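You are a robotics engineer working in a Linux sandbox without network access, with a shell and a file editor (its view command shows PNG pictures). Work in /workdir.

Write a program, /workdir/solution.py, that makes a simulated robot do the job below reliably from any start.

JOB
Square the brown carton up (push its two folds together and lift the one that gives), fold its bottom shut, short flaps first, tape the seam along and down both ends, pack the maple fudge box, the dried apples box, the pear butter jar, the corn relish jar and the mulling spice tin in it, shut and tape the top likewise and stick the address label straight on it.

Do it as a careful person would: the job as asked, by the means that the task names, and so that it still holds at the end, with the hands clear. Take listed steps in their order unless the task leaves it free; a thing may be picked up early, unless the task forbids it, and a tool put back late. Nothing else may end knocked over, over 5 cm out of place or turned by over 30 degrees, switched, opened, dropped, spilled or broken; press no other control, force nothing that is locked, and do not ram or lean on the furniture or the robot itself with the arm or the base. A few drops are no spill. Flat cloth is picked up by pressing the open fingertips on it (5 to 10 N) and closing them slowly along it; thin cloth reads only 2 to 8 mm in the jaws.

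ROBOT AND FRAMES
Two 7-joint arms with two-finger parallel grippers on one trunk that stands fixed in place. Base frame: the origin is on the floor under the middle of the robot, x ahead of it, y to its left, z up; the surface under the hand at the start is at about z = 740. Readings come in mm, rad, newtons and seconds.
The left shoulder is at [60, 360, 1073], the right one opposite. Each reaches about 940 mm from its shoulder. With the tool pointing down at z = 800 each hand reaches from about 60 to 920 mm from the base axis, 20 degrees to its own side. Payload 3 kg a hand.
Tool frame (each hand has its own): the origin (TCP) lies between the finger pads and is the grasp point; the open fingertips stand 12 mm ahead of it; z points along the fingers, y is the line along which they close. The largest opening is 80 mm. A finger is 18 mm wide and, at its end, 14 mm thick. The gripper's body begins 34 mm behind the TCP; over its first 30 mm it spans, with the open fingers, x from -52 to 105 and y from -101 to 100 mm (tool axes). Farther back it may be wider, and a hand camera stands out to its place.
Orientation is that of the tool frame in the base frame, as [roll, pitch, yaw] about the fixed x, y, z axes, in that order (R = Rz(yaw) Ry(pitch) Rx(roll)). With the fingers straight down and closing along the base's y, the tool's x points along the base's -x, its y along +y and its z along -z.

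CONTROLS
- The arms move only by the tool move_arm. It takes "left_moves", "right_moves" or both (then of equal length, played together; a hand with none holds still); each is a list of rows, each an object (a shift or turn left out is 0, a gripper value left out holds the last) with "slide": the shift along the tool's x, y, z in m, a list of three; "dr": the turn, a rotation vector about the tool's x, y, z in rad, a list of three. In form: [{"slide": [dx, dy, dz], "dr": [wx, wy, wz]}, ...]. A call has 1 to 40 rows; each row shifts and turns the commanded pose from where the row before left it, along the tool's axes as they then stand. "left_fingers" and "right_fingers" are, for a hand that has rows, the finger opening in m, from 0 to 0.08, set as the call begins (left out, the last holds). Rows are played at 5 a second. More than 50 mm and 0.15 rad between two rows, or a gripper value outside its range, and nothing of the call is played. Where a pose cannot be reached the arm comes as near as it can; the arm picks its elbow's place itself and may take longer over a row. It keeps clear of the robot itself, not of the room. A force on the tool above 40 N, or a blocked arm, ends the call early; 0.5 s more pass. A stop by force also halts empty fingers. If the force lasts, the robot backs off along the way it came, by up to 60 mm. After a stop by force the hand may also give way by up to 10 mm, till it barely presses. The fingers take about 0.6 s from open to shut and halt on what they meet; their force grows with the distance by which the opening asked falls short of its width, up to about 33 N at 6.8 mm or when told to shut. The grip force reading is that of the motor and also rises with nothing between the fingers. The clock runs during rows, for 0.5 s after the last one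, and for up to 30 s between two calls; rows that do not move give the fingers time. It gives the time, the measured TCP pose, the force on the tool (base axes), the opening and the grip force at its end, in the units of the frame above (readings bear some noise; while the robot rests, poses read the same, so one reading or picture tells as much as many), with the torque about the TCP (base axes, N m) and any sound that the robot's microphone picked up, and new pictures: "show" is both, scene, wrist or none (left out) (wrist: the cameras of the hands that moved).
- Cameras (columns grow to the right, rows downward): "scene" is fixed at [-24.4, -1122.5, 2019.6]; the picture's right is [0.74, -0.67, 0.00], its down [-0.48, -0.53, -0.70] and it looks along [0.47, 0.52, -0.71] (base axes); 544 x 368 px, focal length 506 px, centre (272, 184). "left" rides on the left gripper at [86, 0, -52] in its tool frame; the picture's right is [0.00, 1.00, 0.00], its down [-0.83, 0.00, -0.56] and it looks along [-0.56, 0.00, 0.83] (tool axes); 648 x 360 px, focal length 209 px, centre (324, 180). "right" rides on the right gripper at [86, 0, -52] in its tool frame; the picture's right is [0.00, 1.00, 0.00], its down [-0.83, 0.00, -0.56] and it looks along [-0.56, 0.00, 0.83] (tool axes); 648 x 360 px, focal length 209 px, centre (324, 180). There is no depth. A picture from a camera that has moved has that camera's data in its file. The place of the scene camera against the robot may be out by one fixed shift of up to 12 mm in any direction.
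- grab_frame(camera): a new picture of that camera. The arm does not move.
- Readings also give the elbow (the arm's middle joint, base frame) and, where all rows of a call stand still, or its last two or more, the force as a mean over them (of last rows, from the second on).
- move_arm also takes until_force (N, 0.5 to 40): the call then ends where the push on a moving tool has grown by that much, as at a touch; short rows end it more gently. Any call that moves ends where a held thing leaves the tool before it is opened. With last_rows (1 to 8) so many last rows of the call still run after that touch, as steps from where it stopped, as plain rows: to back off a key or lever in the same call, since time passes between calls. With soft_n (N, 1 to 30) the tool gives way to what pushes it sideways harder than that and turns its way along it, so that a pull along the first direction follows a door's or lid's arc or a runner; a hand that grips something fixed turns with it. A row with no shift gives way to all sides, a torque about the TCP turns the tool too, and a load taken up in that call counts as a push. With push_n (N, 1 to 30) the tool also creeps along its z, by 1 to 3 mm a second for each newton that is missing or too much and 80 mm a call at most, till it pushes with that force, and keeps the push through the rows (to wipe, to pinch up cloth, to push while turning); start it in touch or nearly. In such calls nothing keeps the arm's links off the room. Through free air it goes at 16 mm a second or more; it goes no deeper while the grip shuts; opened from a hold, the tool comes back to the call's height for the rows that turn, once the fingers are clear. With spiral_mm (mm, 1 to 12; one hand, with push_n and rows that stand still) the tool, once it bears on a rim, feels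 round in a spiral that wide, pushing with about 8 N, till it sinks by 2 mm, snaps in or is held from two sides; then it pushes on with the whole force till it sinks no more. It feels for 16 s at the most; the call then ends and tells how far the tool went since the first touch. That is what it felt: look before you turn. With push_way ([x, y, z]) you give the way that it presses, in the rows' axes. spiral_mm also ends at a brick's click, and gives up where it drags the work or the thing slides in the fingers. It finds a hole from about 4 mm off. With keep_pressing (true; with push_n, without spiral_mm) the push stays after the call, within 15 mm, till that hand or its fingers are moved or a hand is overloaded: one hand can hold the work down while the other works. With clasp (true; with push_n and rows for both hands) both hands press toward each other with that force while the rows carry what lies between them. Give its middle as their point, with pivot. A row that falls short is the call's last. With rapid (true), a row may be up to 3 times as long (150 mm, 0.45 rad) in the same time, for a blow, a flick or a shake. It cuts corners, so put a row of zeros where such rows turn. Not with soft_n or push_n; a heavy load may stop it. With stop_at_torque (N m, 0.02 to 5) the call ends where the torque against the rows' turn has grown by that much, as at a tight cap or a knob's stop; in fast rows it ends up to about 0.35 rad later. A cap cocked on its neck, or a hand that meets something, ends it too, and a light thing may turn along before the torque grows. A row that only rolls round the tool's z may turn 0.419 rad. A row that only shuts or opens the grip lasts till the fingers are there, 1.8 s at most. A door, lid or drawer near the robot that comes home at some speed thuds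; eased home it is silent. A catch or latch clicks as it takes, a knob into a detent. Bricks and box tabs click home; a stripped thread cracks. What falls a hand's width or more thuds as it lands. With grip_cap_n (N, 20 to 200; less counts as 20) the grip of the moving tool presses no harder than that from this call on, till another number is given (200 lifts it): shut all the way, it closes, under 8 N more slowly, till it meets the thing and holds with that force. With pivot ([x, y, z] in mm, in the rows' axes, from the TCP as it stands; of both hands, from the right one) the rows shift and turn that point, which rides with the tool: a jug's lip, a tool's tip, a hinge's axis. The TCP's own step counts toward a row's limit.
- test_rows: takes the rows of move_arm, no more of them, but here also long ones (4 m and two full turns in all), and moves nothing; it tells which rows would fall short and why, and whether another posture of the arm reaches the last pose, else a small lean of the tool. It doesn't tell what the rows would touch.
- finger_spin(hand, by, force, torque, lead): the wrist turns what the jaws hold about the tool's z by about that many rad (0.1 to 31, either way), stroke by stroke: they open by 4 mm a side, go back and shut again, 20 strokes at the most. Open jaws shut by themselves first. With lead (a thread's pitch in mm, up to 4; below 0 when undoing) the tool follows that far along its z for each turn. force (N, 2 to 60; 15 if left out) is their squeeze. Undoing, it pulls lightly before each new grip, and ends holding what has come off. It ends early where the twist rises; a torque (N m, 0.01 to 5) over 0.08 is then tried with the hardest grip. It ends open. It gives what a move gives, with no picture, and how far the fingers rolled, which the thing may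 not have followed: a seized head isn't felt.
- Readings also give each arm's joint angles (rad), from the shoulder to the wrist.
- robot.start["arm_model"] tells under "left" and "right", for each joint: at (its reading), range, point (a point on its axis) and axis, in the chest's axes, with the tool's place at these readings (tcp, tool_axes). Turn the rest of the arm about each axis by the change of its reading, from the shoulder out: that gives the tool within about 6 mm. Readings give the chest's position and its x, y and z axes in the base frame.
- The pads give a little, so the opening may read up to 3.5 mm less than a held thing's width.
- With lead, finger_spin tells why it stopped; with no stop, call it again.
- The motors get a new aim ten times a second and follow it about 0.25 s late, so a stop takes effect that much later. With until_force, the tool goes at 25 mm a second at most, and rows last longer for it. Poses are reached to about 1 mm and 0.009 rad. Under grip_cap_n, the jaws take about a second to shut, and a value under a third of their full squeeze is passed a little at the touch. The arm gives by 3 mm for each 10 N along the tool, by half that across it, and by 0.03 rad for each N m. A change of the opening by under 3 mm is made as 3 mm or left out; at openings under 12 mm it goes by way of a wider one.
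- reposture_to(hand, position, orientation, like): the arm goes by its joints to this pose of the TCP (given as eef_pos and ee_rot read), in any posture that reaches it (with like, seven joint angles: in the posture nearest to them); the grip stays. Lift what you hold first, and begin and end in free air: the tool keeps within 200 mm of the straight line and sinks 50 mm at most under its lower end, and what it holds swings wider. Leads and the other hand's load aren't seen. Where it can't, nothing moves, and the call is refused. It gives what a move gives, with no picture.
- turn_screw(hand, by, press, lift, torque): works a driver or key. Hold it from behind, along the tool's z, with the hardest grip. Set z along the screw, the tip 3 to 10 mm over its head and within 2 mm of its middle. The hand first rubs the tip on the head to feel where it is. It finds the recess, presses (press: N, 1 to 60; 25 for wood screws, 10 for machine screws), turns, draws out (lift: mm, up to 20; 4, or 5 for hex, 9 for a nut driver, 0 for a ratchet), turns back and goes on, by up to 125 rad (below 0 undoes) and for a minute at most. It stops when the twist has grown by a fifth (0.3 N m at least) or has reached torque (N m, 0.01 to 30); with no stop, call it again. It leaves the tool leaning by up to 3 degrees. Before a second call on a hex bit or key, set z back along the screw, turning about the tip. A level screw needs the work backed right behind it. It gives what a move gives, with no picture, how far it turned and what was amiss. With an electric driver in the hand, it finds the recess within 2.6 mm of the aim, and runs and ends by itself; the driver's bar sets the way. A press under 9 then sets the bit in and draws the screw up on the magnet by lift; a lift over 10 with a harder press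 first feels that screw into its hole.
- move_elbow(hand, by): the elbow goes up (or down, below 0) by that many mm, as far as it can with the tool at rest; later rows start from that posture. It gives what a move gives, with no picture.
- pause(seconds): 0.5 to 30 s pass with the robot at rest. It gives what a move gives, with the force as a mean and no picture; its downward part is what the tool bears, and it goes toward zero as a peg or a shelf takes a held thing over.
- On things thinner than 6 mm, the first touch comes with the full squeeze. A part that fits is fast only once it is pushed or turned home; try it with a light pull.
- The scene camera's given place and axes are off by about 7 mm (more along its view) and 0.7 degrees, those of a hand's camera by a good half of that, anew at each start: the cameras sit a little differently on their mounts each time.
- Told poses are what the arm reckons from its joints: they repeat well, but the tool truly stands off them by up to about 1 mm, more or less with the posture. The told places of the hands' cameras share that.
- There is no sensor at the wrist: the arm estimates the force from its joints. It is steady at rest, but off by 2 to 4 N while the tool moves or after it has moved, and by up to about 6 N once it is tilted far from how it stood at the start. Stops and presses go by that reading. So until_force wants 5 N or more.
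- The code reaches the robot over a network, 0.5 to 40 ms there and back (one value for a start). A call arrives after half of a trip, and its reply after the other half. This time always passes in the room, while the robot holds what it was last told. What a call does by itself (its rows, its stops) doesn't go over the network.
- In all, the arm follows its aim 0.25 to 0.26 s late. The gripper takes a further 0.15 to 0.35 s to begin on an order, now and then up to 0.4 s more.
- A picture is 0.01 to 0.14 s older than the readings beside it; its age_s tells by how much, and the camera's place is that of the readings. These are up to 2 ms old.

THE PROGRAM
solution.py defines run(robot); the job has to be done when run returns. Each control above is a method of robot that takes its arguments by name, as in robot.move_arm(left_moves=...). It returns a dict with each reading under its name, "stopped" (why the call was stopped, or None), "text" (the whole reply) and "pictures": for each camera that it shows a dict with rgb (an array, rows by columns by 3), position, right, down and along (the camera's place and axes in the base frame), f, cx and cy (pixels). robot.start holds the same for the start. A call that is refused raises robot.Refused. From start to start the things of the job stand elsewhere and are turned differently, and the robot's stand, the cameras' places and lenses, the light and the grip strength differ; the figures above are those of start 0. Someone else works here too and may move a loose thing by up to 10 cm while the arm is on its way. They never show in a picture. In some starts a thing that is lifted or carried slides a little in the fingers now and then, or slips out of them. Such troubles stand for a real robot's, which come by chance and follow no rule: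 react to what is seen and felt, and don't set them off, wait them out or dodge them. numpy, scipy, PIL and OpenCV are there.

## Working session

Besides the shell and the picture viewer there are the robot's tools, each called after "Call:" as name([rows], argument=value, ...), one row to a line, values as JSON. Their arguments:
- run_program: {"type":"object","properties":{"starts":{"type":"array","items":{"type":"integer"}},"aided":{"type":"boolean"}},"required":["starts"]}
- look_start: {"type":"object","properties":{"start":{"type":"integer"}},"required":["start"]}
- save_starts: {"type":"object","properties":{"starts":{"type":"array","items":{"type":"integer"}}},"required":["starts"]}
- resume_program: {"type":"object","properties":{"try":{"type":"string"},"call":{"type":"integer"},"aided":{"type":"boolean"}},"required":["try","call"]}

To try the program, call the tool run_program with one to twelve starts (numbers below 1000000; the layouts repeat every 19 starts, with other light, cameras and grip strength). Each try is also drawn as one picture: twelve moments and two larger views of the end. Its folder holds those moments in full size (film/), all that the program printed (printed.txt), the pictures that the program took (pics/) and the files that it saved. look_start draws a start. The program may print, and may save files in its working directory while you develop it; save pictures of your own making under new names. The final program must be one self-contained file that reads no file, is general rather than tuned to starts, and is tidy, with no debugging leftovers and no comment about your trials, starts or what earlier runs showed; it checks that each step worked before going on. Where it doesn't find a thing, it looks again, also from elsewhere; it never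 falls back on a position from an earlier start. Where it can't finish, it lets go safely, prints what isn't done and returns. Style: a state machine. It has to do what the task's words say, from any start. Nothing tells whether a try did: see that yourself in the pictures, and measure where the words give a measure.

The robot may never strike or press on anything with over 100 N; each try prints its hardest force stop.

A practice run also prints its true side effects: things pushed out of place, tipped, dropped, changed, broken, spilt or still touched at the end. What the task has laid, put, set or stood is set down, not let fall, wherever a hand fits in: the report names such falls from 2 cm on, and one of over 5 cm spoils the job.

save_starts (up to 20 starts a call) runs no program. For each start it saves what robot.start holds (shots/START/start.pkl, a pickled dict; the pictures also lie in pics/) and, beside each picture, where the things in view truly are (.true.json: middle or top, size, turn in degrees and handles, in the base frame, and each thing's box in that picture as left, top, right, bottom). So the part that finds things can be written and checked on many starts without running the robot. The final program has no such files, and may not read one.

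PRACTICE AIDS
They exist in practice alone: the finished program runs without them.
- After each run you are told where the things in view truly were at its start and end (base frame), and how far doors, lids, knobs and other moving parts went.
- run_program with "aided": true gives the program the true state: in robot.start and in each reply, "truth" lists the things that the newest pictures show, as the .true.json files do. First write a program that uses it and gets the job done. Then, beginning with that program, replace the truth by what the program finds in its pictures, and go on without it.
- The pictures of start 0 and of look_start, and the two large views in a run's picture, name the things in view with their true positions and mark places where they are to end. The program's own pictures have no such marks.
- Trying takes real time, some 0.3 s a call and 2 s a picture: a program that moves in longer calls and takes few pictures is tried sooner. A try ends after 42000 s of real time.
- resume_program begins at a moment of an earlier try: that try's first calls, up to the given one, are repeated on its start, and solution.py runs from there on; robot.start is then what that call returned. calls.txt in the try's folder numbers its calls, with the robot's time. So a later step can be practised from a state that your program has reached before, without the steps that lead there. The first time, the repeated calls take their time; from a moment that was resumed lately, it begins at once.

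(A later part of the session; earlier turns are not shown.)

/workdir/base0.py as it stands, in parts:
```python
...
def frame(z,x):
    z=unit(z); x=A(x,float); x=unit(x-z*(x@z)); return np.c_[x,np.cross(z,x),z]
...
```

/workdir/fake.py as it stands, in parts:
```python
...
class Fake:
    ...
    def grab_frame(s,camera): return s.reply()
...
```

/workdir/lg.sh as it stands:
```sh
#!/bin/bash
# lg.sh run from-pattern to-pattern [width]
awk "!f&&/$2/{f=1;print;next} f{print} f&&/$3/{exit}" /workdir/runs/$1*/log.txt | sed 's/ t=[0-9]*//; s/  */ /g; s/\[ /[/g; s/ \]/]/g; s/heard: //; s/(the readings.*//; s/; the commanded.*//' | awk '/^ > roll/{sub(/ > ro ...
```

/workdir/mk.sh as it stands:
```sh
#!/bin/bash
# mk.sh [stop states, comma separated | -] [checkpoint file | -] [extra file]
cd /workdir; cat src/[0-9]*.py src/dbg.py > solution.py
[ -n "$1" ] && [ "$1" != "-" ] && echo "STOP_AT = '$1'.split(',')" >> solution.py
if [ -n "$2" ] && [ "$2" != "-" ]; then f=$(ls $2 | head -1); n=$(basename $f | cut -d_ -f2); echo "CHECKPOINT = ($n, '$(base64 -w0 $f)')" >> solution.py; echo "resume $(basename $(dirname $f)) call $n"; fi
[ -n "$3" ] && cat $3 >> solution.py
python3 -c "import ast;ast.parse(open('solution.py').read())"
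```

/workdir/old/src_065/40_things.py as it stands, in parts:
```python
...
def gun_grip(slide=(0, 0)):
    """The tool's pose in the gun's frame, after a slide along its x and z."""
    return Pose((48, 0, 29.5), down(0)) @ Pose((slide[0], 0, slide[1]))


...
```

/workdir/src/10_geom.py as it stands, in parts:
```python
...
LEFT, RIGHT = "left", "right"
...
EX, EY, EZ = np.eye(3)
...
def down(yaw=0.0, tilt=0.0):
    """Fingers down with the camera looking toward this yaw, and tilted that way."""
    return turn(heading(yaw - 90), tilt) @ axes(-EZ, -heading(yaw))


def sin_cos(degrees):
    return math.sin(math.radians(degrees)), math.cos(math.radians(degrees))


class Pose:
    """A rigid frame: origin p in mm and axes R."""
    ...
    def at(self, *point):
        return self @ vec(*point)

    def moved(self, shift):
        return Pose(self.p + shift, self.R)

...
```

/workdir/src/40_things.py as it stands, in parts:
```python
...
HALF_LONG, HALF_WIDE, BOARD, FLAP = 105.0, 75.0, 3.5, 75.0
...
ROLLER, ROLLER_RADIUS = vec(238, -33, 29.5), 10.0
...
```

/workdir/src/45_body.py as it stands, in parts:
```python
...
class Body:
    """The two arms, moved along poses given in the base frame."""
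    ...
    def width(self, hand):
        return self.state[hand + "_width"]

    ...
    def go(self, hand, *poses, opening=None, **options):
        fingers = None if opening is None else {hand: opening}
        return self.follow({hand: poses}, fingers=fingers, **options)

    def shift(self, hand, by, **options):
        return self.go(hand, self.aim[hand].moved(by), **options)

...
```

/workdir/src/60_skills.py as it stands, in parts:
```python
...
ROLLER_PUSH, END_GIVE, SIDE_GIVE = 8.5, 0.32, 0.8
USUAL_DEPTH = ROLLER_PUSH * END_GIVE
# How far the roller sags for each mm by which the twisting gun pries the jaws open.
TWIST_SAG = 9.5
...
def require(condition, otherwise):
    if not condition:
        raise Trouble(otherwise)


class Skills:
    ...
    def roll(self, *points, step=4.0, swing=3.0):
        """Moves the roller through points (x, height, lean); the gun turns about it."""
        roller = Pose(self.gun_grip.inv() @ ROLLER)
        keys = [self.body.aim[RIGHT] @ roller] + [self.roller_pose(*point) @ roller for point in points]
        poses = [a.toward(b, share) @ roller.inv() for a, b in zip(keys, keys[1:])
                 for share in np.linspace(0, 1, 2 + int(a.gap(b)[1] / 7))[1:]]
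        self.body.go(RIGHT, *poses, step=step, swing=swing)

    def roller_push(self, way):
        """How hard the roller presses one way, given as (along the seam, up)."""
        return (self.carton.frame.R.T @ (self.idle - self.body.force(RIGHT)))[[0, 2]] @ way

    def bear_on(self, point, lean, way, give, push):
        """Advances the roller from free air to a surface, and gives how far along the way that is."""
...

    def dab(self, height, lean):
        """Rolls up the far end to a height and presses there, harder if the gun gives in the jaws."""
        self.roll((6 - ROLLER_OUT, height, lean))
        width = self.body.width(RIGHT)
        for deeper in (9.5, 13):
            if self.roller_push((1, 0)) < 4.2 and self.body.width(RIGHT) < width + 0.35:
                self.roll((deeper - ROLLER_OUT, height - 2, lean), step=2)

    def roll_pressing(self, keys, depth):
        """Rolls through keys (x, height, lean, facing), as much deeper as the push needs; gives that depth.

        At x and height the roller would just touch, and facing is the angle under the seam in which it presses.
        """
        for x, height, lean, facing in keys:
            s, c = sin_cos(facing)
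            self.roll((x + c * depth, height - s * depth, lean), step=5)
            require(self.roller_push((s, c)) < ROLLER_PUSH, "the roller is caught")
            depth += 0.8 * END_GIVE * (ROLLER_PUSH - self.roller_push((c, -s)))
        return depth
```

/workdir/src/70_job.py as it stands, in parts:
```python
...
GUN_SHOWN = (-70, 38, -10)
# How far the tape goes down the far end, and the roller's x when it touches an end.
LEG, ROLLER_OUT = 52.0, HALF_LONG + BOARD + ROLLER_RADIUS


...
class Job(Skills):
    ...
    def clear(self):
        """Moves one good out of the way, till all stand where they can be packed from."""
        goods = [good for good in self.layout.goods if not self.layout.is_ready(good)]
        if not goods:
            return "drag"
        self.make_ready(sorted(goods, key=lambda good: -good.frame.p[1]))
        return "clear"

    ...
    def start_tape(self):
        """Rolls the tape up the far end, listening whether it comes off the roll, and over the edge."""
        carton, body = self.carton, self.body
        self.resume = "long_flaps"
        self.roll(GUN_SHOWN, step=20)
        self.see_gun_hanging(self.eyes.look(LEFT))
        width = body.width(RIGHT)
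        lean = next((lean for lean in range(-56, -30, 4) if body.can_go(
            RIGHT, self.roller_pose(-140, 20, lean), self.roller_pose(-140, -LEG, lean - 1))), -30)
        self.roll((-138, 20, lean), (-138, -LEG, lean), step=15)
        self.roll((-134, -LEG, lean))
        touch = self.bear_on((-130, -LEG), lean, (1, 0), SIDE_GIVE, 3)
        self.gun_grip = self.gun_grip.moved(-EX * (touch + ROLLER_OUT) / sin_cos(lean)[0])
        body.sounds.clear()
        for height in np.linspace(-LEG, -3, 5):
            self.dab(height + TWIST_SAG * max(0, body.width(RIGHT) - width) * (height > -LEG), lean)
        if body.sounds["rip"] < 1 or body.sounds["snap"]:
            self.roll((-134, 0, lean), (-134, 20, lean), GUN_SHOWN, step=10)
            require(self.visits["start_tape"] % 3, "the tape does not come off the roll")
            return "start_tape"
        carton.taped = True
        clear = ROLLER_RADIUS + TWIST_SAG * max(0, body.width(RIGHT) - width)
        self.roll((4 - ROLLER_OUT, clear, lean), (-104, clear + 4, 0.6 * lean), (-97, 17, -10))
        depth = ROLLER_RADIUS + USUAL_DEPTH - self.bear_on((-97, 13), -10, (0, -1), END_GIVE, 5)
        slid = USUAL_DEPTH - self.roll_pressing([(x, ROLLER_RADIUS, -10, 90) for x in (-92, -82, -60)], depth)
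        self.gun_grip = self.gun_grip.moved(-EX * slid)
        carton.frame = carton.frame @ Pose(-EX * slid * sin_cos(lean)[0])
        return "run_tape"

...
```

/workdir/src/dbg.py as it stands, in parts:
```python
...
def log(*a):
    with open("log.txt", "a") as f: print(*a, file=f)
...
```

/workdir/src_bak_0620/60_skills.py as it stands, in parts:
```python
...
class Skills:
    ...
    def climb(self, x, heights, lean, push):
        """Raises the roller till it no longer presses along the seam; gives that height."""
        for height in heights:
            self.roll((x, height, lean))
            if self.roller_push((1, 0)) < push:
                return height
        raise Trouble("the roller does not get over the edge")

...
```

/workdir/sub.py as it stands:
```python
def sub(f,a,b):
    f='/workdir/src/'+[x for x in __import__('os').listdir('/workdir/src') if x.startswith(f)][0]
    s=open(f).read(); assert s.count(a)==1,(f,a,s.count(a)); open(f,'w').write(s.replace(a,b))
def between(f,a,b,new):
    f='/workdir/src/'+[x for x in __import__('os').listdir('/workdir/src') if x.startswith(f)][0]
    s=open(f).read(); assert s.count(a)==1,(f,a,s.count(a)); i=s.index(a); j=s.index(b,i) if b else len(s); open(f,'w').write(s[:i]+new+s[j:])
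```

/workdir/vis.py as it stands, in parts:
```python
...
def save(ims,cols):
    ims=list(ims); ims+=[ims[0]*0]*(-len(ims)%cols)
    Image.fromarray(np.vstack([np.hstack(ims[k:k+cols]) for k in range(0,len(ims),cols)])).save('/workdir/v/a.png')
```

Call:
resume_program(try="092_start40", call=261, aided=true)

```text
start 40: the program ran to its end; ended at 822 s after 101 calls; force stops 0; side effects: none; picture: runs/093_start40/film.png
truly, at the start (base frame, mm): brown carton middle [706.0, -224.0, 742.0], turned -88.0 degrees; maple fudge box middle [692.0, -47.0, 758.0], turned -131.0 degrees; brown carton inside top [657.0, -226.0, 818.0], turned -88.0 degrees; dried apples box middle [848.0, 91.0, 762.0], turned -153.0 degrees; pear butter jar middle [586.0, -48.0, 763.0], turned -94.0 degrees; corn relish jar middle [714.0, 74.0, 763.0], turned -98.0 degrees; mulling spice tin middle [798.0, 224.0, 760.0], turned 32.0 degrees; address label middle [838.0, -44.0, 815.0], turned -98.0 degrees; brown carton left bottom flap middle [615.0, -197.0, 748.0], turned to 0.0 degrees (shut 90.0, open 0.0); brown carton front bottom flap middle [613.0, -228.0, 742.0], turned to 0.0 degrees (shut 90.0, open 0.0); brown carton back bottom flap middle [618.0, -377.0, 751.0], turned to 0.0 degrees (shut 90.0, open 0.0); brown carton left wall middle [705.0, -194.0, 748.0], turned to 2.0 degrees (shut 90.0, open 0.0); brown carton back wall middle [712.0, -374.0, 751.0], turned to 178.0 degrees (shut 90.0, open 0.0); brown carton right wall middle [713.0, -404.0, 744.0], turned to 2.0 degrees (shut 90.0, open 0.0); brown carton left top flap middle [795.0, -191.0, 748.0], turned to 0.0 degrees (shut 90.0, open 0.0); brown carton front top flap middle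 [800.0, -220.0, 742.0], turned to 0.0 degrees (shut 90.0, open 0.0)
truly, at the end (base frame, mm): brown carton middle [587.0, -235.0, 871.0], turned -30.0 degrees; maple fudge box middle [740.0, 332.0, 758.0], turned 73.0 degrees; brown carton inside top [625.0, -168.0, 921.0], turned -30.0 degrees; dried apples box middle [683.0, 254.0, 762.0], turned 74.0 degrees; pear butter jar middle [609.0, 317.0, 763.0], turned -162.0 degrees; corn relish jar middle [597.0, 258.0, 763.0], turned -165.0 degrees; mulling spice tin middle [798.0, 224.0, 760.0], turned 32.0 degrees; address label middle [838.0, -44.0, 815.0], turned -98.0 degrees; brown carton left bottom flap middle [567.0, -137.0, 923.0], turned to 90.0 degrees (shut 90.0, open 0.0); brown carton right bottom flap middle [688.0, -202.0, 923.0], turned to 90.0 degrees (shut 90.0, open 0.0); brown carton back bottom flap middle [649.0, -138.0, 927.0], turned to 90.3 degrees (shut 90.0, open 0.0); brown carton front bottom flap middle [605.0, -201.0, 927.0], turned to 89.9 degrees (shut 90.0, open 0.0); brown carton left wall middle [535.0, -116.0, 871.0], turned to 87.4 degrees (shut 90.0, open 0.0); brown carton right wall middle [720.0, -222.0, 871.0], turned to 87.4 degrees (shut 90.0, open 0.0); brown carton back wall middle [668.0, -104.0, 871.0], turned to 92.6 degrees (shut 90.0, open 0.0); brown carton left top flap middle [535.0, -116.0, 782.0], turned to 0.0 degrees (shut 90.0, open 0.0)
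truly, parts that move: brown carton left bottom flap turns from 90 (shut) to 0 (open) degrees: 0 at the start, 0 to 114.6 on the way, 90 at the end; brown carton front bottom flap turns from 90 (shut) to 0 (open) degrees: 0 at the start, -3.6 to 90.1 on the way, 89.9 at the end; brown carton back bottom flap turns from 90 (shut) to 0 (open) degrees: 0 at the start, -0.6 to 90.3 on the way, 90.3 at the end; brown carton left wall turns from 90 (shut) to 0 (open) degrees: 2 at the start, 2 to 135 on the way, 87.4 at the end; brown carton back wall turns from 90 (shut) to 0 (open) degrees: 178 at the start, 45 to 178 on the way, 92.6 at the end; brown carton right wall turns from 90 (shut) to 0 (open) degrees: 2 at the start, 2 to 135 on the way, 87.4 at the end; brown carton left top flap turns from 90 (shut) to 0 (open) degrees: 0 at the start, 0 to 0 on the way, 0 at the end; brown carton front top flap turns from 90 (shut) to 0 (open) degrees: 0 at the start, -1 to 1 on the way, 0.2 at the end
ended #362 t=822
```

```bash
cd /workdir; ./lg.sh 093 "== fetch_gun" "== stow_gun" 170 | sed 's/ R\[[^]]*\] e\[\([^]]*\)\]/ e[\1]/' | grep -v test; grep tape_shown runs/093*/log.txt
```

```text
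== fetch_gun #261 [42 28 2 106 -25 18 37] [-4 -8 -9 129 -1 58 -12]
 #262 e[-0.6 -0.1 0.7] F[0. 1.3 -0.1] w50.0 
 >#263 see_gun [741.5 -639.9] 21.2 true - sc0.77 0.7s
 #264 e[0.3 -0.2 -0.3] F[1. 0.8 -0.7] w50.0 
 >#265 see_gun [739. -641.1] 20.8 true [3.2 -0. 29.] yaw+0 tilt0 sc0.80 0.6s
 #266 e[-0.1 -0.1 1.1] F[0.6 -2. 0.4] w50.0 
 #267 e[0.8 -0.4 1.2] F[-2.2 -1.4 3.6] w31.9 
 #268 e[0.5 0.1 1.1] F[-2.1 1.2 3.1] w22.0 g22 
 #269 e[-1.6 -1. -0.8] F[0.8 -0.2 -4.8] w22.0 
 (33 s)
== hang_gun #269 [42 28 2 106 -25 18 37] [-20 63 0 63 2 50 -43]
 #270 e[-1.1 -1.2 0.1] F[-0.5 1.3 -3.6] w22.0 
 #271 e[-3. -2. -0.7] F[2. -0.8 -5.6] w22.0 
 #272 e[-3.6 -1.9 1.4] F[0.6 -2.1 -5.5] w22.0 
 #273 e[-3.5 -1.8 1.1] F[0.2 -0.4 -6.2] w22.0 
 (46 s)
== start_tape #273 [42 28 2 106 -25 18 37] [-22 0 10 127 98 74 52]
 #274 e[-3.8 -1.5 2.8] F[1.6 1.1 -4.4] w22.0 > [-70 38 -10] push 0.8 -4.4
 >#275 hanging (array([2.5, -4.]), np.float64(0.7000560215541295)) true [0.3 0.1 28.8] [93.7 17.6 28.6] in fit [97.2 17.6 30.7] 0.6s
 #278 e[-1.7 -0.2 3.1] F[0.5 -0.3 -4.9] w22.0 > [-138. -52. -52.] push 0.6 -4.9
 #279 e[-2.1 -1.4 3.2] F[2.3 0.6 -5.5] w22.0 > [-134. -52. -52.] push 1.7 -5.5
 #280 e[-0.5 1. -0.1] F[1.6 -0.9 -5.2] w22.0 > [-130. -52. -52.] push 0.1 0.3
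 #281 e[0.4 1. 0.7] F[1.7 -1.1 -6.2] w22.0 > [-127. -52. -52.] push 0.3 -0.7
 #282 e[-0.1 0.9 0.1] F[3.2 0.6 -3.7] w22.0 > [-124. -52. -52.] push 0.8 1.8
 #283 e[0. 0.4 0.7] F[4.1 -1.3 -5.1] w22.0 rip> [-121. -52. -52.] push 2.5 0.4
 #284 e[1. -0.8 0.5] F[6.1 -2.3 -5.7] w22.1 > [-118. -52. -52.] push 4.7 -0.2
 #285 e[1.7 -1.8 -0.] F[7.5 -3.1 -6.] w22.3 > [-112.5 -52. -52.] push 6.3 -0.5
 #286 e[0.5 -1. -0.7] F[4.7 -1.9 -6.] w22.4 > [-112.5 -36.9 -52.] push 3.3 -0.5
 #287 e[1.3 -1.6 0.1] F[7.4 -2.3 -4.8] w22.8 > [-109. -38.9 -52.] push 5.9 0.7
 #288 e[-0.2 0.5 0.3] F[4. -1.5 -5.8] w22.8 > [-112.5 -19.9 -52.] push 2.5 -0.3
 #289 e[1. -1.2 0.9] F[7.8 -2.8 -4.9] w22.8 > [-109. -21.9 -52.] push 6.5 0.6
 #290 e[0.3 0.6 0.1] F[2.1 -0.1 -6.3] w22.8 > [-112.5 -7.6 -52.] push 0.2 -0.8
 #291 e[1.2 -1.4 1.7] F[6.6 -2.3 -5.1] w22.8 > [-109. -9.6 -52.] push 5.2 0.4
 #292 e[-0.1 0.7 1.] F[0.3 1.8 -5.2] w22.8 > [-112.5 4.6 -52.] push -2.3 0.3
 #293 e[1.4 -1.6 1.6] F[7. -0.8 -5.8] w22.8 > [-109. 2.6 -52.] push 4.8 -0.3
 #294 e[-0.7 0.2 0.6] F[0.7 0.8 -4.1] w22.0 > [-70 38 -10] push -1.5 1.4
 (74 s)
== start_tape #294 [42 28 2 106 -25 18 37] [-16 17 18 105 97 59 66]
 #295 e[-0.5 -0. 0.7] F[0.8 0.6 -4.3] w22.0 > [-70 38 -10] push -1.3 1.2
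 >#296 hanging (array([1.5, 5.]), np.float64(0.5729575157165527)) true [0.9 0.1 28.1] [94.4 17.5 29.1] in fit [89.1 17.5 30.4] 0.6s
 #299 e[-1.1 0.6 1.6] F[1.5 -0.1 -3.1] w22.0 > [-138. -52. -52.] push -0.3 2.4
 #300 e[-1.1 0.3 1.6] F[1.9 -0.3 -4.9] w22.0 > [-134. -52. -52.] push 0.1 0.6
 #301 e[0.7 0.6 0.4] F[0.6 0.8 -6.4] w22.0 > [-130. -52. -52.] push -1.7 -1.5
 #302 e[0.6 0.4 -0.6] F[1. -1.2 -3.9] w22.0 > [-127. -52. -52.] push -0.3 1.0
 #303 e[0.1 -0.5 -0.1] F[1.3 -1.1 -6.1] w22.0 > [-124. -52. -52.] push -0.1 -1.2
 #304 e[1.1 0. -0.5] F[2.5 -0.3 -5.] w22.0 > [-121. -52. -52.] push 0.5 -0.1
 #305 e[0.8 -0.4 -0.7] F[3.1 -0.5 -5.5] w22.0 > [-118. -52. -52.] push 1.1 -0.6
 #306 e[0.5 0.4 -0.5] F[1.2 -0.4 -5.4] w22.0 > [-115. -52. -52.] push -0.6 -0.5
 #307 e[1.2 -1.5 -1.2] F[5.8 -2.3 -4.1] w22.0 > [-112. -52. -52.] push 4.4 0.8
 #308 e[1.5 -1.7 -0.8] F[6.6 -3. -4.2] w22.3 > [-112.5 -52. -52.] push 5.4 0.7
 #309 e[1.2 -1.2 -1.4] F[4.1 -2. -5.] w22.4 > [-112.5 -36.9 -52.] push 2.8 -0.1
 #310 e[2.2 -2.5 -0.7] F[6.5 -3. -5.2] w22.7 > [-109. -38.9 -52.] push 5.3 -0.3
 #311 e[0.7 0.2 -1.] F[1.7 -1.6 -5.2] w22.8 > [-112.5 -20.9 -52.] push 0.5 -0.3
 #312 e[2. -1.5 0.1] F[5.5 -2.8 -4.8] w22.8 rip> [-109. -22.9 -52.] push 4.4 0.1
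 #313 e[0.9 0.6 -0.5] F[1.4 0. -6.2] w22.8 > [-112.5 -7.6 -52.] push -0.6 -1.3
 #314 e[1.7 -1.2 -0.2] F[6.8 -3.3 -4.] w22.8 rip> [-109. -9.6 -52.] push 5.7 0.9
 #315 e[1.2 0.8 -0.] F[1.5 0.5 -6.3] w23.0 > [-112.5 4.6 -52.] push -0.7 -1.4
 #316 e[1.6 -1.4 0.2] F[4.9 -1.9 -5.3] w23.0 rip> [-109. 2.6 -52.] push 3.4 -0.4
 #317 e[1.5 -1.2 -0.1] F[7.6 -2.4 -5.6] w23.7 > [-105.5 2.6 -52.] push 6.0 -0.7
 #318 e[0.6 1. -0.5] F[2.6 0.8 -5.6] w22.0 
 #319 e[1.1 0.7 -0.5] F[1.2 -0.7 -4.8] w22.0 > [-97 17 -10] push -0.4 0.1
 #320 e[-0.8 0. 0.2] F[1.5 1.4 -5.4] w22.0 > [-97. 13. -10.] push -0.8 -0.6
 #321 e[-0.3 -0.1 1.4] F[1.4 0.7 -2.2] w22.0 > [-97. 10. -10.] push -0.5 2.6
 #322 e[-0.5 -0.1 4.1] F[2.1 0.6 3.1] w22.0 rip> [-97. 7. -10.] push 0.1 7.9
 #323 e[-0.5 0. 3.9] F[2.4 -0.9 3.1] w22.0 > [-92. 6.8 -10.] push 1.1 7.9
 #324 e[-0.7 -0.6 3.9] F[4.6 -1.3 2.7] w22.0 rip> [-82. 6.7 -10.] push 3.3 7.5
 #325 e[0.1 -0.2 3.9] F[4.1 -2.1 4.1] w22.1 rip> [-60. 6.4 -10.] push 3.2 8.9
 (103 s)
== run_tape #325 [42 29 2 106 -26 18 37] [-17 17 19 108 100 59 61]
 #326 e[0.6 -0.2 3.7] F[2.9 0. 3.4] w22.1 rip> [-30. 7.3 -10.] push 1.1 8.2
 #327 e[0.5 0.1 3.6] F[3.9 -1. 3.9] w22.1 rip> [-4. 7.2 -10.] push 2.5 8.7
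 #328 L[551 -141 968] e[-0.2 -0.2 -1.6] F[1.7 -0.4 -0.8] w79.9 
 #329 L[602 -10 968] e[-0.6 -0.4 0.7] F[-0.2 -0.3 -0.6] w20.3 
 #330 L[639 -98 954] e[0.9 0.2 -0.7] F[2.2 1.3 1.2] w20.3 
 #331 L[640 -98 943] e[1.4 -0.2 10.2] F[2. 1. 23.1] w20.3 
 #332 e[0.5 0.7 3.2] F[3.1 -0.5 2.8] w22.3 rip> [18. 7.3 -5.] push 1.6 7.6
 #333 e[0.6 1. 4.2] F[2.1 -0.9 5.] w22.3 rip, rip> [38. 7. 0.] push 0.9 9.8
 #334 e[0.6 1. 4.4] F[0.8 -0.8 8.3] w22.0 rip> [63. 7.4 8.] push -0.3 13.1
 #335 e[1.6 1.1 3.2] F[2.7 0. 5.1] w22.0 rip> [83. 8.5 14.] push 1.0 9.9
 #336 e[0.9 1.1 2.8] F[2.2 -1.9 2.3] w22.0 rip> [98. 8.9 20.] push 1.5 7.1
 #337 e[1.2 1.8 0.3] F[2.1 -0.7 -4.4] w22.1 
 #338 e[1.3 2.4 0.6] F[1.7 -0.1 -4.8] w22.1 > [125 -8 86] push 0.1 0.0
 #339 e[-1.7 1.2 0.3] F[-3.2 4.3 -5.] w22.1 rip> [121. -8. 86.] push -6.4 -0.2
 #340 e[-1.8 1.3 0.9] F[-3. 4.1 -5.2] w22.1 > [120.3 -12. 86.] push -6.2 -0.4
 #341 e[-2.2 2. 0.4] F[-3.9 3.7 -3.7] w22.1 rip> [119.7 -22. 86.] push -6.7 1.1
 #342 e[-2.2 1.7 0.3] F[-4. 3.7 -3.9] w22.3 rip> [119.3 -38. 86.] push -6.8 0.9
 #343 e[-2.3 2.1 0.9] F[-3.8 3.9 -3.8] w22.3 > [118.9 -56. 86.] push -6.8 1.0
 #344 e[0.1 0.3 -0.2] F[0.2 2.2 -6.9] w22.7 > [115.1 -56. 52.] push -2.4 -2.1
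 #345 e[-0. 0.4 0.] F[0.1 1.4 -5.1] w22.7 snap> [115.1 -56. 44.] push -2.1 -0.3
 (108 s)
== stow_gun #345 [-15 70 67 79 -6 57 -90] [109 -56 -83 150 155 30 -81]

 > tape_shown [100. 100. 100.]
```

```bash
cd /workdir; ls runs/093_start40/pics | tail -4; python3 - <<'EOF'
from PIL import Image
import glob
f=sorted(glob.glob('/workdir/runs/093_start40/pics/*.png'))[-2:]
im=[Image.open(x).resize((972,540),Image.LANCZOS) for x in f]
o=Image.new('RGB',(972,1080)); o.paste(im[0],(0,0)); o.paste(im[1],(0,540)); o.save('v/a.png')
EOF
```

```text
411_left.json
411_left.png
412_right.json
412_right.png
```

View /workdir/v/a.png

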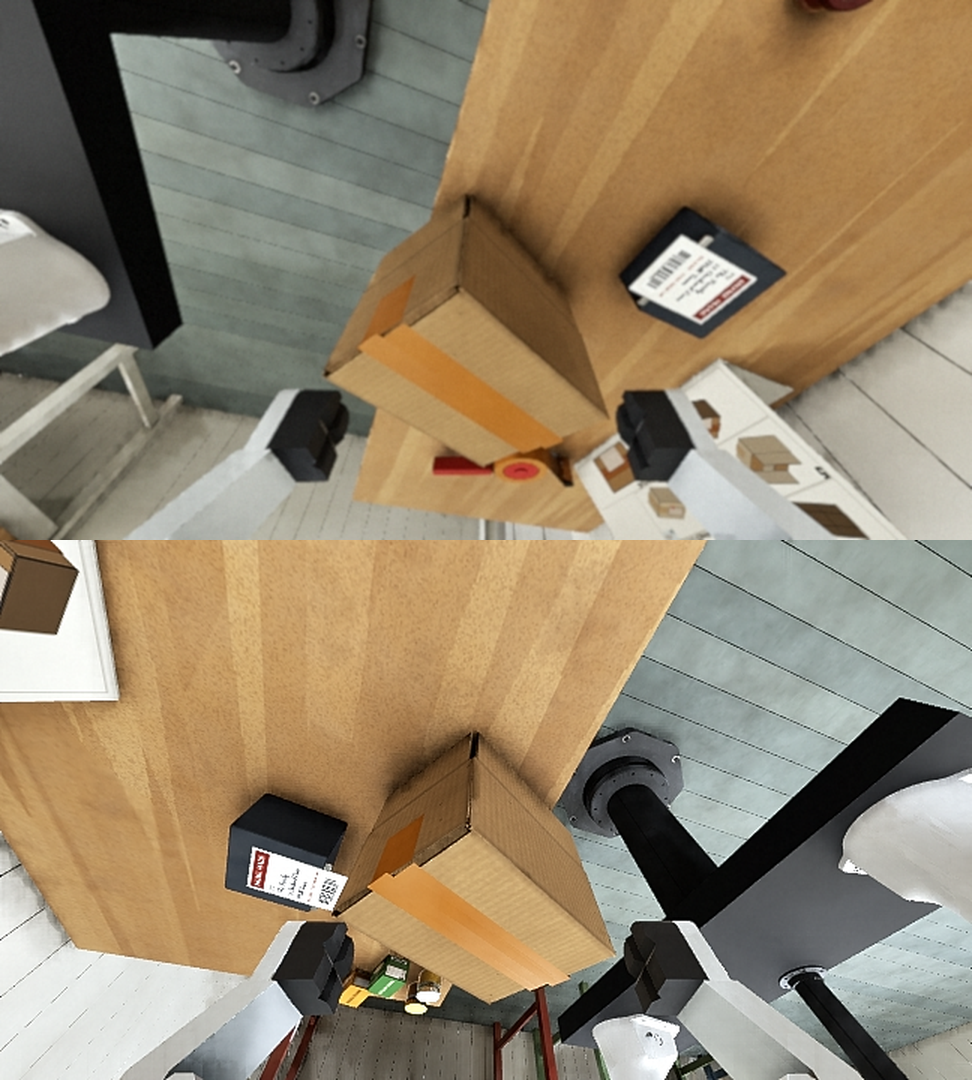

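```bash
cd /workdir; ls runs/093_start40/pics/*left.png | tail -5; python3 - <<'EOF'
from PIL import Image
import glob
f=sorted(glob.glob('/workdir/runs/093_start40/pics/*left.png'))[-3:-1]
im=[Image.open(x).crop((150,60,500,330)).resize((700,540),Image.LANCZOS) for x in f]
o=Image.new('RGB',(1400,540)); o.paste(im[0],(0,0)); o.paste(im[1],(700,0)); o.save('v/a.png')
EOF
```

```text
runs/093_start40/pics/321_left.png
runs/093_start40/pics/342_left.png
runs/093_start40/pics/411_left.png
```

View /workdir/v/a.png

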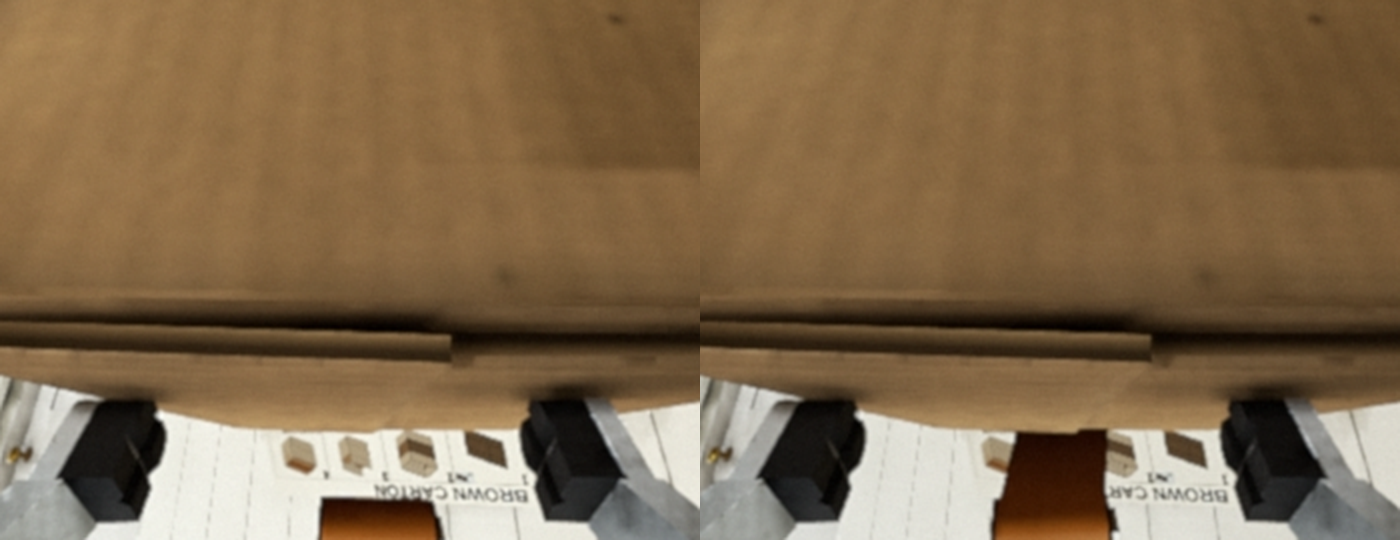

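```bash
cd /workdir; cat > h_dab.py <<'EOF'
def HOOK(job):
    body=job.body; job.state=None
    job.roll(GUN_SHOWN, step=20); lean=-52; width=body.width(RIGHT)
    job.roll((-138, 20, lean), (-138, -LEG, lean), step=15)
    job.roll((-134, -LEG, lean))
    touch = job.bear_on((-130, -LEG), lean, (1, 0), SIDE_GIVE, 3)
    job.gun_grip = job.gun_grip.moved(-EX * (touch + ROLLER_OUT) / sin_cos(lean)[0])
    for height in np.linspace(-LEG, -3, 5):
        job.dab(height + TWIST_SAG * max(0, body.width(RIGHT) - width) * (height > -LEG), lean)
    job.roll((-135, 5, lean), step=3)
    body.robot.grab_frame(camera=RIGHT)
    job.roll((-150, 15, lean+12), step=3)
    body.robot.grab_frame(camera=RIGHT)
    c=job.carton
    body.shift(LEFT, EZ*90, step=20)
    body.go(LEFT, Pose(c.frame.at(-60,-260,330), down(c.frame.yaw+90,30)), Pose(c.frame.at(-140,-170,200), down(c.frame.yaw+90,30)), opening=80)
    body.robot.grab_frame(camera=LEFT)
EOF
./mk.sh - 'runs/093_start40/ck_273_start_tape.bin' h_dab.py
```

```text
resume 093_start40 call 273
```

Call:
resume_program(try="093_start40", call=273)

```text
start 40: the program crashed; ended at 687 s after 26 calls; force stops 0; side effects: parcel gun is still touched; picture: runs/094_start40/film.png
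truly, at the start (base frame, mm): brown carton middle [706.0, -224.0, 742.0], turned -88.0 degrees; maple fudge box middle [692.0, -47.0, 758.0], turned -131.0 degrees; brown carton inside top [657.0, -226.0, 818.0], turned -88.0 degrees; dried apples box middle [848.0, 91.0, 762.0], turned -153.0 degrees; pear butter jar middle [586.0, -48.0, 763.0], turned -94.0 degrees; corn relish jar middle [714.0, 74.0, 763.0], turned -98.0 degrees; mulling spice tin middle [798.0, 224.0, 760.0], turned 32.0 degrees; address label middle [838.0, -44.0, 815.0], turned -98.0 degrees; brown carton left bottom flap middle [615.0, -197.0, 748.0], turned to 0.0 degrees (shut 90.0, open 0.0); brown carton front bottom flap middle [613.0, -228.0, 742.0], turned to 0.0 degrees (shut 90.0, open 0.0); brown carton back bottom flap middle [618.0, -377.0, 751.0], turned to 0.0 degrees (shut 90.0, open 0.0); brown carton left wall middle [705.0, -194.0, 748.0], turned to 2.0 degrees (shut 90.0, open 0.0); brown carton back wall middle [712.0, -374.0, 751.0], turned to 178.0 degrees (shut 90.0, open 0.0); brown carton right wall middle [713.0, -404.0, 744.0], turned to 2.0 degrees (shut 90.0, open 0.0); brown carton left top flap middle [795.0, -191.0, 748.0], turned to 0.0 degrees (shut 90.0, open 0.0); brown carton front top flap middle [800.0, -220.0, 742.0], turned to 0.0 degrees (shut 90.0, open 0.0)
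truly, at the end (base frame, mm): brown carton middle [590.0, -239.0, 871.0], turned -28.0 degrees; maple fudge box middle [740.0, 332.0, 758.0], turned 73.0 degrees; dried apples box middle [683.0, 254.0, 762.0], turned 74.0 degrees; pear butter jar middle [609.0, 317.0, 763.0], turned -162.0 degrees; corn relish jar middle [597.0, 258.0, 763.0], turned -165.0 degrees; mulling spice tin middle [798.0, 224.0, 760.0], turned 32.0 degrees; red tape gun middle [877.0, -310.0, 1021.0], turned 153.0 degrees; brown carton back bottom flap middle [654.0, -134.0, 950.0], turned to 52.8 degrees (shut 90.0, open 0.0); brown carton back wall middle [668.0, -107.0, 871.0], turned to 92.4 degrees (shut 90.0, open 0.0); brown carton right bottom flap middle [690.0, -204.0, 924.0], turned to 88.7 degrees (shut 90.0, open 0.0); brown carton right wall middle [723.0, -224.0, 871.0], turned to 87.6 degrees (shut 90.0, open 0.0); brown carton left bottom flap middle [568.0, -142.0, 924.0], turned to 88.7 degrees (shut 90.0, open 0.0); brown carton front bottom flap middle [604.0, -213.0, 951.0], turned to 51.7 degrees (shut 90.0, open 0.0); brown carton left wall middle [535.0, -122.0, 871.0], turned to 87.6 degrees (shut 90.0, open 0.0); brown carton right top flap middle [723.0, -224.0, 782.0], turned to 0.0 degrees (shut 90.0, open 0.0); leaflet middle [1132.0, -409.0, 873.0], turned -96.0 degrees
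truly, parts that move: brown carton left bottom flap turns from 90 (shut) to 0 (open) degrees: 0 at the start, 0 to 89.8 on the way, 88.7 at the end; brown carton front bottom flap turns from 90 (shut) to 0 (open) degrees: 0 at the start, 0 to 88.5 on the way, 51.7 at the end; brown carton back bottom flap turns from 90 (shut) to 0 (open) degrees: 0 at the start, 0 to 90.1 on the way, 52.8 at the end; brown carton left wall turns from 90 (shut) to 0 (open) degrees: 2 at the start, 2 to 87.6 on the way, 87.6 at the end; brown carton back wall turns from 90 (shut) to 0 (open) degrees: 178 at the start, 92.4 to 178 on the way, 92.4 at the end; brown carton right wall turns from 90 (shut) to 0 (open) degrees: 2 at the start, 2 to 87.6 on the way, 87.6 at the end; brown carton left top flap turns from 90 (shut) to 0 (open) degrees: 0 at the start, 0 to 0 on the way, 0 at the end; brown carton front top flap turns from 90 (shut) to 0 (open) degrees: 0 at the start, -0.4 to 0.2 on the way, 0.2 at the end
Traceback (most recent call last):
  File "solution.py", line 2454, in run
    if HOOK: HOOK(job)
             ~~~~^^^^^
  File "solution.py", line 2493, in HOOK
    body.go(LEFT, Pose(c.frame.at(-60,-260,330), down(c.frame.yaw+90,30)), Pose(c.frame.at(-140,-170,200), down(c.frame.yaw+90,30)), opening=80)
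    ~~~~~~~^^^^^^^^^^^^^^^^^^^^^^^^^^^^^^^^^^^^^^^^^^^^^^^^^^^^^^^^^^^^^^^^^^^^^^^^^^^^^^^^^^^^^^^^^^^^^^^^^^^^^^^^^^^^^^^^^^^^^^^^^^^^^^^^^^^^^
  File "solution.py", line 916, in go
    return self.follow({hand: poses}, fingers=fingers, **options)
           ~~~~~~~~~~~^^^^^^^^^^^^^^^^^^^^^^^^^^^^^^^^^^^^^^^^^^^
  File "solution.py", line 908, in follow
    return self.play(tracks, **options)
           ~~~~~~~~~^^^^^^^^^^^^^^^^^^^
  File "solution.py", line 894, in play
    raise Trouble("a move was cut short: %s" % (self.state["stopped"] or "out of reach"))
<run_path>.Trouble: a move was cut short: out of reach
```

```bash
cd /workdir; sed 's/ R\[[^]]*\] e\[\([^]]*\)\]//; s/ t=[0-9]*//' runs/094*/log.txt | awk '/^ > roll/{sub(/ > roll/,">");printf "%s",$0;next} {printf "\n%s",$0}' | tr -s ' ' | cut -c1-120 | tail -22; python3 - <<'EOF'
from PIL import Image
import glob
f=sorted(glob.glob('/workdir/runs/094_start40/pics/*right.png'))[-2:]
im=[Image.open(x).resize((972,540),Image.LANCZOS) for x in f]
o=Image.new('RGB',(972,1080)); o.paste(im[0],(0,0)); o.paste(im[1],(0,540)); o.save('v/a.png')
EOF
ls runs/094*/film
```

```text
 #276 F[ 2.2 -0.5 -5. ] w22.0 > [-134. -52. -52.] push 2.2 -5.0
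 #277 F[ 2.2 0.1 -5.4] w22.0 > [-130. -52. -52.] push -0.3 -0.4
 #278 F[ 1.5 -1.2 -4.4] w22.0 > [-127. -52. -52.] push -0.3 0.6
 #279 F[ 0.9 0. -5.1] w22.0 > [-124. -52. -52.] push -1.4 -0.1
 #280 F[ 1.8 -1. -5.8] w22.0 > [-121. -52. -52.] push -0.1 -0.8
 #281 F[ 4.2 0.2 -4.9] w22.0 > [-118. -52. -52.] push 1.4 0.1
 #282 F[ 7.5 -2.8 -4.6] w22.1 heard: rip> [-115. -52. -52.] push 5.7 0.4
 #283 F[ 5.4 -2.3 -6.3] w22.3 > [-112.5 -52. -52. ] push 3.7 -1.3
 #284 F[ 8.4 -4.4 -4.7] w22.3 > [-109. -54. -52.] push 7.3 0.3
 #285 F[ 3. -1.7 -6.5] w22.5 > [-112.5 -36.9 -52. ] push 1.3 -1.5
 #286 F[ 7.9 -4. -4.9] w22.7 > [-109. -38.9 -52. ] push 6.7 0.1
 #287 F[ 3.2 -0.9 -5.8] w22.5 > [-112.5 -20.9 -52. ] push 1.1 -0.8
 #288 F[ 7.5 -1.9 -5. ] w22.5 heard: rip> [-109. -22.9 -52. ] push 5.3 0.0
 #289 F[ 2.1 -1.9 -6.7] w22.5 > [-112.5 -10.5 -52. ] push 0.6 -1.7
 #290 F[ 7.2 -2.1 -4.8] w22.5 heard: rip> [-109. -12.5 -52. ] push 5.1 0.2
 #291 F[ 2.3 1.1 -6.7] w22.5 > [-112.5 1.8 -52. ] push -0.7 -1.7
 #292 F[ 5.2 -1.7 -5.4] w22.5 > [-109. -0.2 -52. ] push 3.2 -0.4
 #293 F[ 8.1 -4.2 -5. ] w23.1 > [-105.5 -0.2 -52. ] push 7.0 0.0
 #294 F[ 1.1 -0.2 -6.3] w23.0 > [-135 5 -52] push -1.1 -1.3
 #296 F[ 2.3 -0.9 -6.1] w22.3 > [-150 15 -40] push 0.3 -1.1
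 #298 L[ 568 -151 1023] e[-0.3 0.3 -1.1] F[ 0.1 -1.1 -1.2] w79.9 
 #299 L[ 775 0 1063] e[-61.4 92.6 122.7] F[0.3 1.7 0.1] w79.9 left hand out of reach, approached as far as the arm can: 
00_619s.png
01_619s.png
02_652s.png
03_652s.png
04_652s.png
05_652s.png
06_687s.png
07_687s.png
08_687s.png
09_687s.png
10_687s.png
11_687s.png
```

View /workdir/v/a.png

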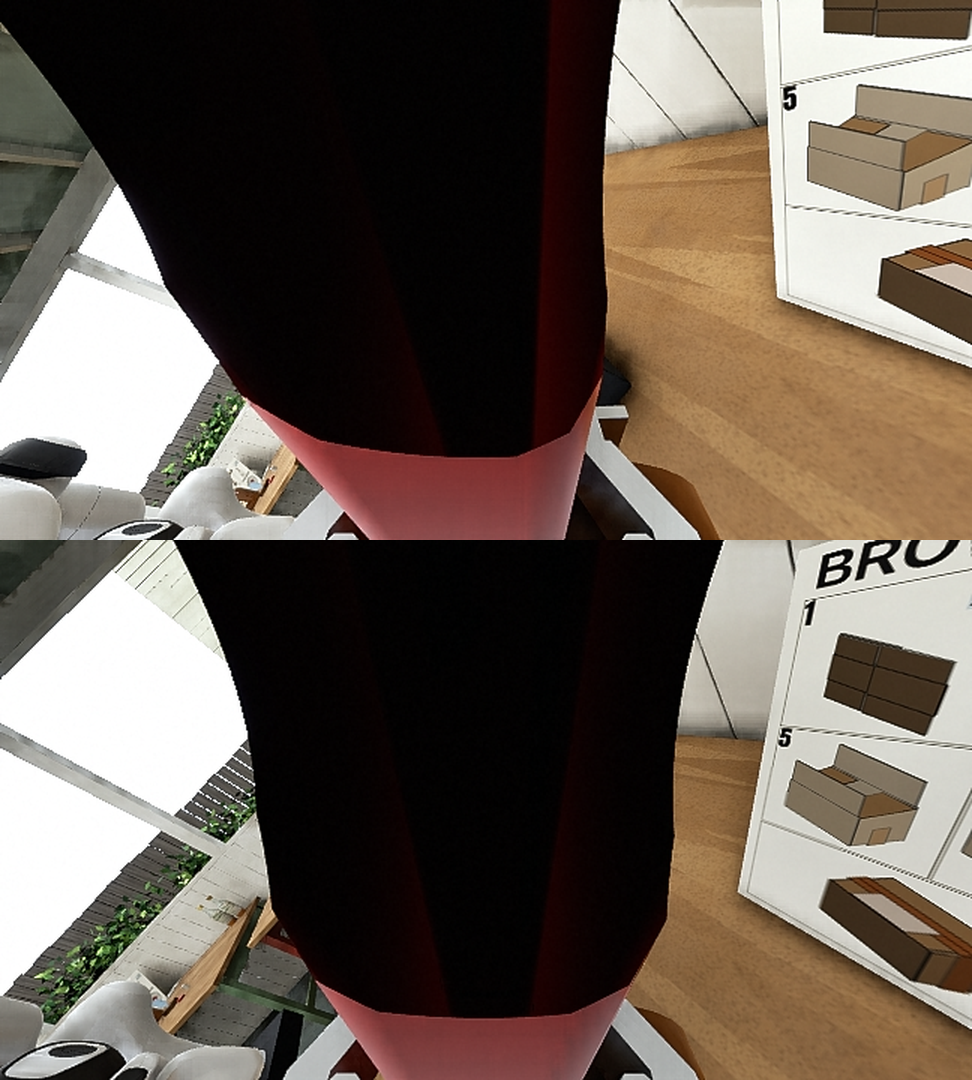

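```bash
cd /workdir; cat > /tmp/e5.py <<'EOF'
import sys; sys.path.insert(0,'/workdir')
from sub import *
between('70','''        body.sounds.clear()
        for height in np.linspace(-LEG, -3, 5):''','''        clear = ROLLER_RADIUS''','''        require(any(self.climb(lean, width) for _ in range(3)), "the tape does not come off the roll")
        carton.taped = True
''')
between('60','    def dab(self','    def roll_pressing','''    def climb(self, lean, width):
        """Presses the tape on up the far end, step by step; tells whether it came off the roll to the last."""
        body, height = self.body, -LEG
        self.roll((-ROLLER_OUT - 2, height, lean), step=8)
        while True:
            self.roll((6 - ROLLER_OUT, height, lean))
            before = body.width(RIGHT)
            for depth in (9.5, 13):
                if self.roller_push((1, 0)) < 4.2 and body.width(RIGHT) < before + 0.35:
                    self.roll((depth - ROLLER_OUT, height - 1.5, lean), step=2)
            left = TWIST_SAG * np.clip(body.width(RIGHT) - width, 0, 2) - height
            if left > 36:
                body.sounds.clear()
            if left < 5:
                return body.sounds["rip"] > 0 and not body.sounds["snap"]
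            height += min(8, left - 2)

''')
sub('60','# How far the roller sags','''# How far the tape goes down the far end, and the roller's x when it touches an end.
LEG, ROLLER_OUT = 52.0, HALF_LONG + BOARD + ROLLER_RADIUS
# How far the roller sags''')
sub('70','''# How far the tape goes down the far end, and the roller's x when it touches an end.
LEG, ROLLER_OUT = 52.0, HALF_LONG + BOARD + ROLLER_RADIUS
''','')
EOF
python3 /tmp/e5.py; cat > h_lean.py <<'EOF'
def HOOK(job):
    n=[0]
    def can_go(hand,*p):
        n[0]+=1; return n[0]>4
    Body.can_go=lambda s,h,*p: can_go(h,*p)
EOF
./mk.sh stow_gun,recover 'runs/093_start40/ck_273_start_tape.bin' h_lean.py
cat > tl.sh <<'EOF'
#!/bin/bash
# tl.sh run : compact taping log
grep -v "test \|^   (" /workdir/runs/$1*/log.txt | sed 's/ [RL]\[[^]]*\] e\[\([^]]*\)\] F\[[^]]*\]//; s/ t=[0-9]*//; s/heard: //' | awk '/^ > roll/{sub(/ > roll/,"");printf "%s",$0;next} {printf "\n%s",$0}' | tr -s ' ' | sed 's/\[ /[/; s/ push / p/' | awk "!f&&/${2:-==}/{f=1} f{print} f&&/${3:-NEVER}/{exit}" | cut -c1-${4:-70} | paste - - 
EOF
chmod +x tl.sh
```

```text
resume 093_start40 call 273
```

Call:
resume_program(try="093_start40", call=273)

```text
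start 40: the program ran to its end; ended at 745 s after 53 calls; force stops 0; side effects: parcel back bottom is still touched; parcel gun is still touched; picture: runs/095_start40/film.png
truly, at the start (base frame, mm): brown carton middle [706.0, -224.0, 742.0], turned -88.0 degrees; maple fudge box middle [692.0, -47.0, 758.0], turned -131.0 degrees; brown carton inside top [657.0, -226.0, 818.0], turned -88.0 degrees; dried apples box middle [848.0, 91.0, 762.0], turned -153.0 degrees; pear butter jar middle [586.0, -48.0, 763.0], turned -94.0 degrees; corn relish jar middle [714.0, 74.0, 763.0], turned -98.0 degrees; mulling spice tin middle [798.0, 224.0, 760.0], turned 32.0 degrees; address label middle [838.0, -44.0, 815.0], turned -98.0 degrees; brown carton left bottom flap middle [615.0, -197.0, 748.0], turned to 0.0 degrees (shut 90.0, open 0.0); brown carton front bottom flap middle [613.0, -228.0, 742.0], turned to 0.0 degrees (shut 90.0, open 0.0); brown carton back bottom flap middle [618.0, -377.0, 751.0], turned to 0.0 degrees (shut 90.0, open 0.0); brown carton left wall middle [705.0, -194.0, 748.0], turned to 2.0 degrees (shut 90.0, open 0.0); brown carton back wall middle [712.0, -374.0, 751.0], turned to 178.0 degrees (shut 90.0, open 0.0); brown carton right wall middle [713.0, -404.0, 744.0], turned to 2.0 degrees (shut 90.0, open 0.0); brown carton left top flap middle [795.0, -191.0, 748.0], turned to 0.0 degrees (shut 90.0, open 0.0); brown carton front top flap middle [800.0, -220.0, 742.0], turned to 0.0 degrees (shut 90.0, open 0.0)
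truly, at the end (base frame, mm): brown carton middle [589.0, -237.0, 871.0], turned -29.0 degrees; brown carton inside top [626.0, -170.0, 921.0], turned -29.0 degrees; pear butter jar middle [609.0, 317.0, 763.0], turned -162.0 degrees; corn relish jar middle [597.0, 258.0, 763.0], turned -165.0 degrees; address label middle [838.0, -44.0, 815.0], turned -98.0 degrees; brown carton back bottom flap middle [651.0, -139.0, 927.0], turned to 90.3 degrees (shut 90.0, open 0.0); brown carton back wall middle [669.0, -106.0, 871.0], turned to 92.6 degrees (shut 90.0, open 0.0); red tape gun middle [476.0, -85.0, 1009.0], turned -33.0 degrees; brown carton left bottom flap middle [568.0, -139.0, 923.0], turned to 90.0 degrees (shut 90.0, open 0.0); brown carton front bottom flap middle [607.0, -204.0, 927.0], turned to 90.1 degrees (shut 90.0, open 0.0); brown carton right bottom flap middle [690.0, -203.0, 923.0], turned to 90.0 degrees (shut 90.0, open 0.0); brown carton left wall middle [536.0, -119.0, 871.0], turned to 87.4 degrees (shut 90.0, open 0.0); brown carton right wall middle [723.0, -223.0, 871.0], turned to 87.4 degrees (shut 90.0, open 0.0); brown carton left top flap middle [536.0, -120.0, 782.0], turned to 0.0 degrees (shut 90.0, open 0.0); brown carton right top flap middle [722.0, -223.0, 782.0], turned to 0.0 degrees (shut 90.0, open 0.0); brown carton front top flap middle [589.0, -237.0, 778.0], turned to 0.1 degrees (shut 90.0, open 0.0)
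truly, parts that move: brown carton left bottom flap turns from 90 (shut) to 0 (open) degrees: 0 at the start, 0 to 90 on the way, 90 at the end; brown carton front bottom flap turns from 90 (shut) to 0 (open) degrees: 0 at the start, 0 to 90.2 on the way, 90.1 at the end; brown carton back bottom flap turns from 90 (shut) to 0 (open) degrees: 0 at the start, 0 to 90.3 on the way, 90.3 at the end; brown carton left wall turns from 90 (shut) to 0 (open) degrees: 2 at the start, 2 to 87.4 on the way, 87.4 at the end; brown carton back wall turns from 90 (shut) to 0 (open) degrees: 178 at the start, 92.6 to 178 on the way, 92.6 at the end; brown carton right wall turns from 90 (shut) to 0 (open) degrees: 2 at the start, 2 to 87.4 on the way, 87.4 at the end; brown carton left top flap turns from 90 (shut) to 0 (open) degrees: 0 at the start, 0 to 0 on the way, 0 at the end; brown carton front top flap turns from 90 (shut) to 0 (open) degrees: 0 at the start, -0.8 to 0.1 on the way, 0.1 at the end
ended #326 t=746
```

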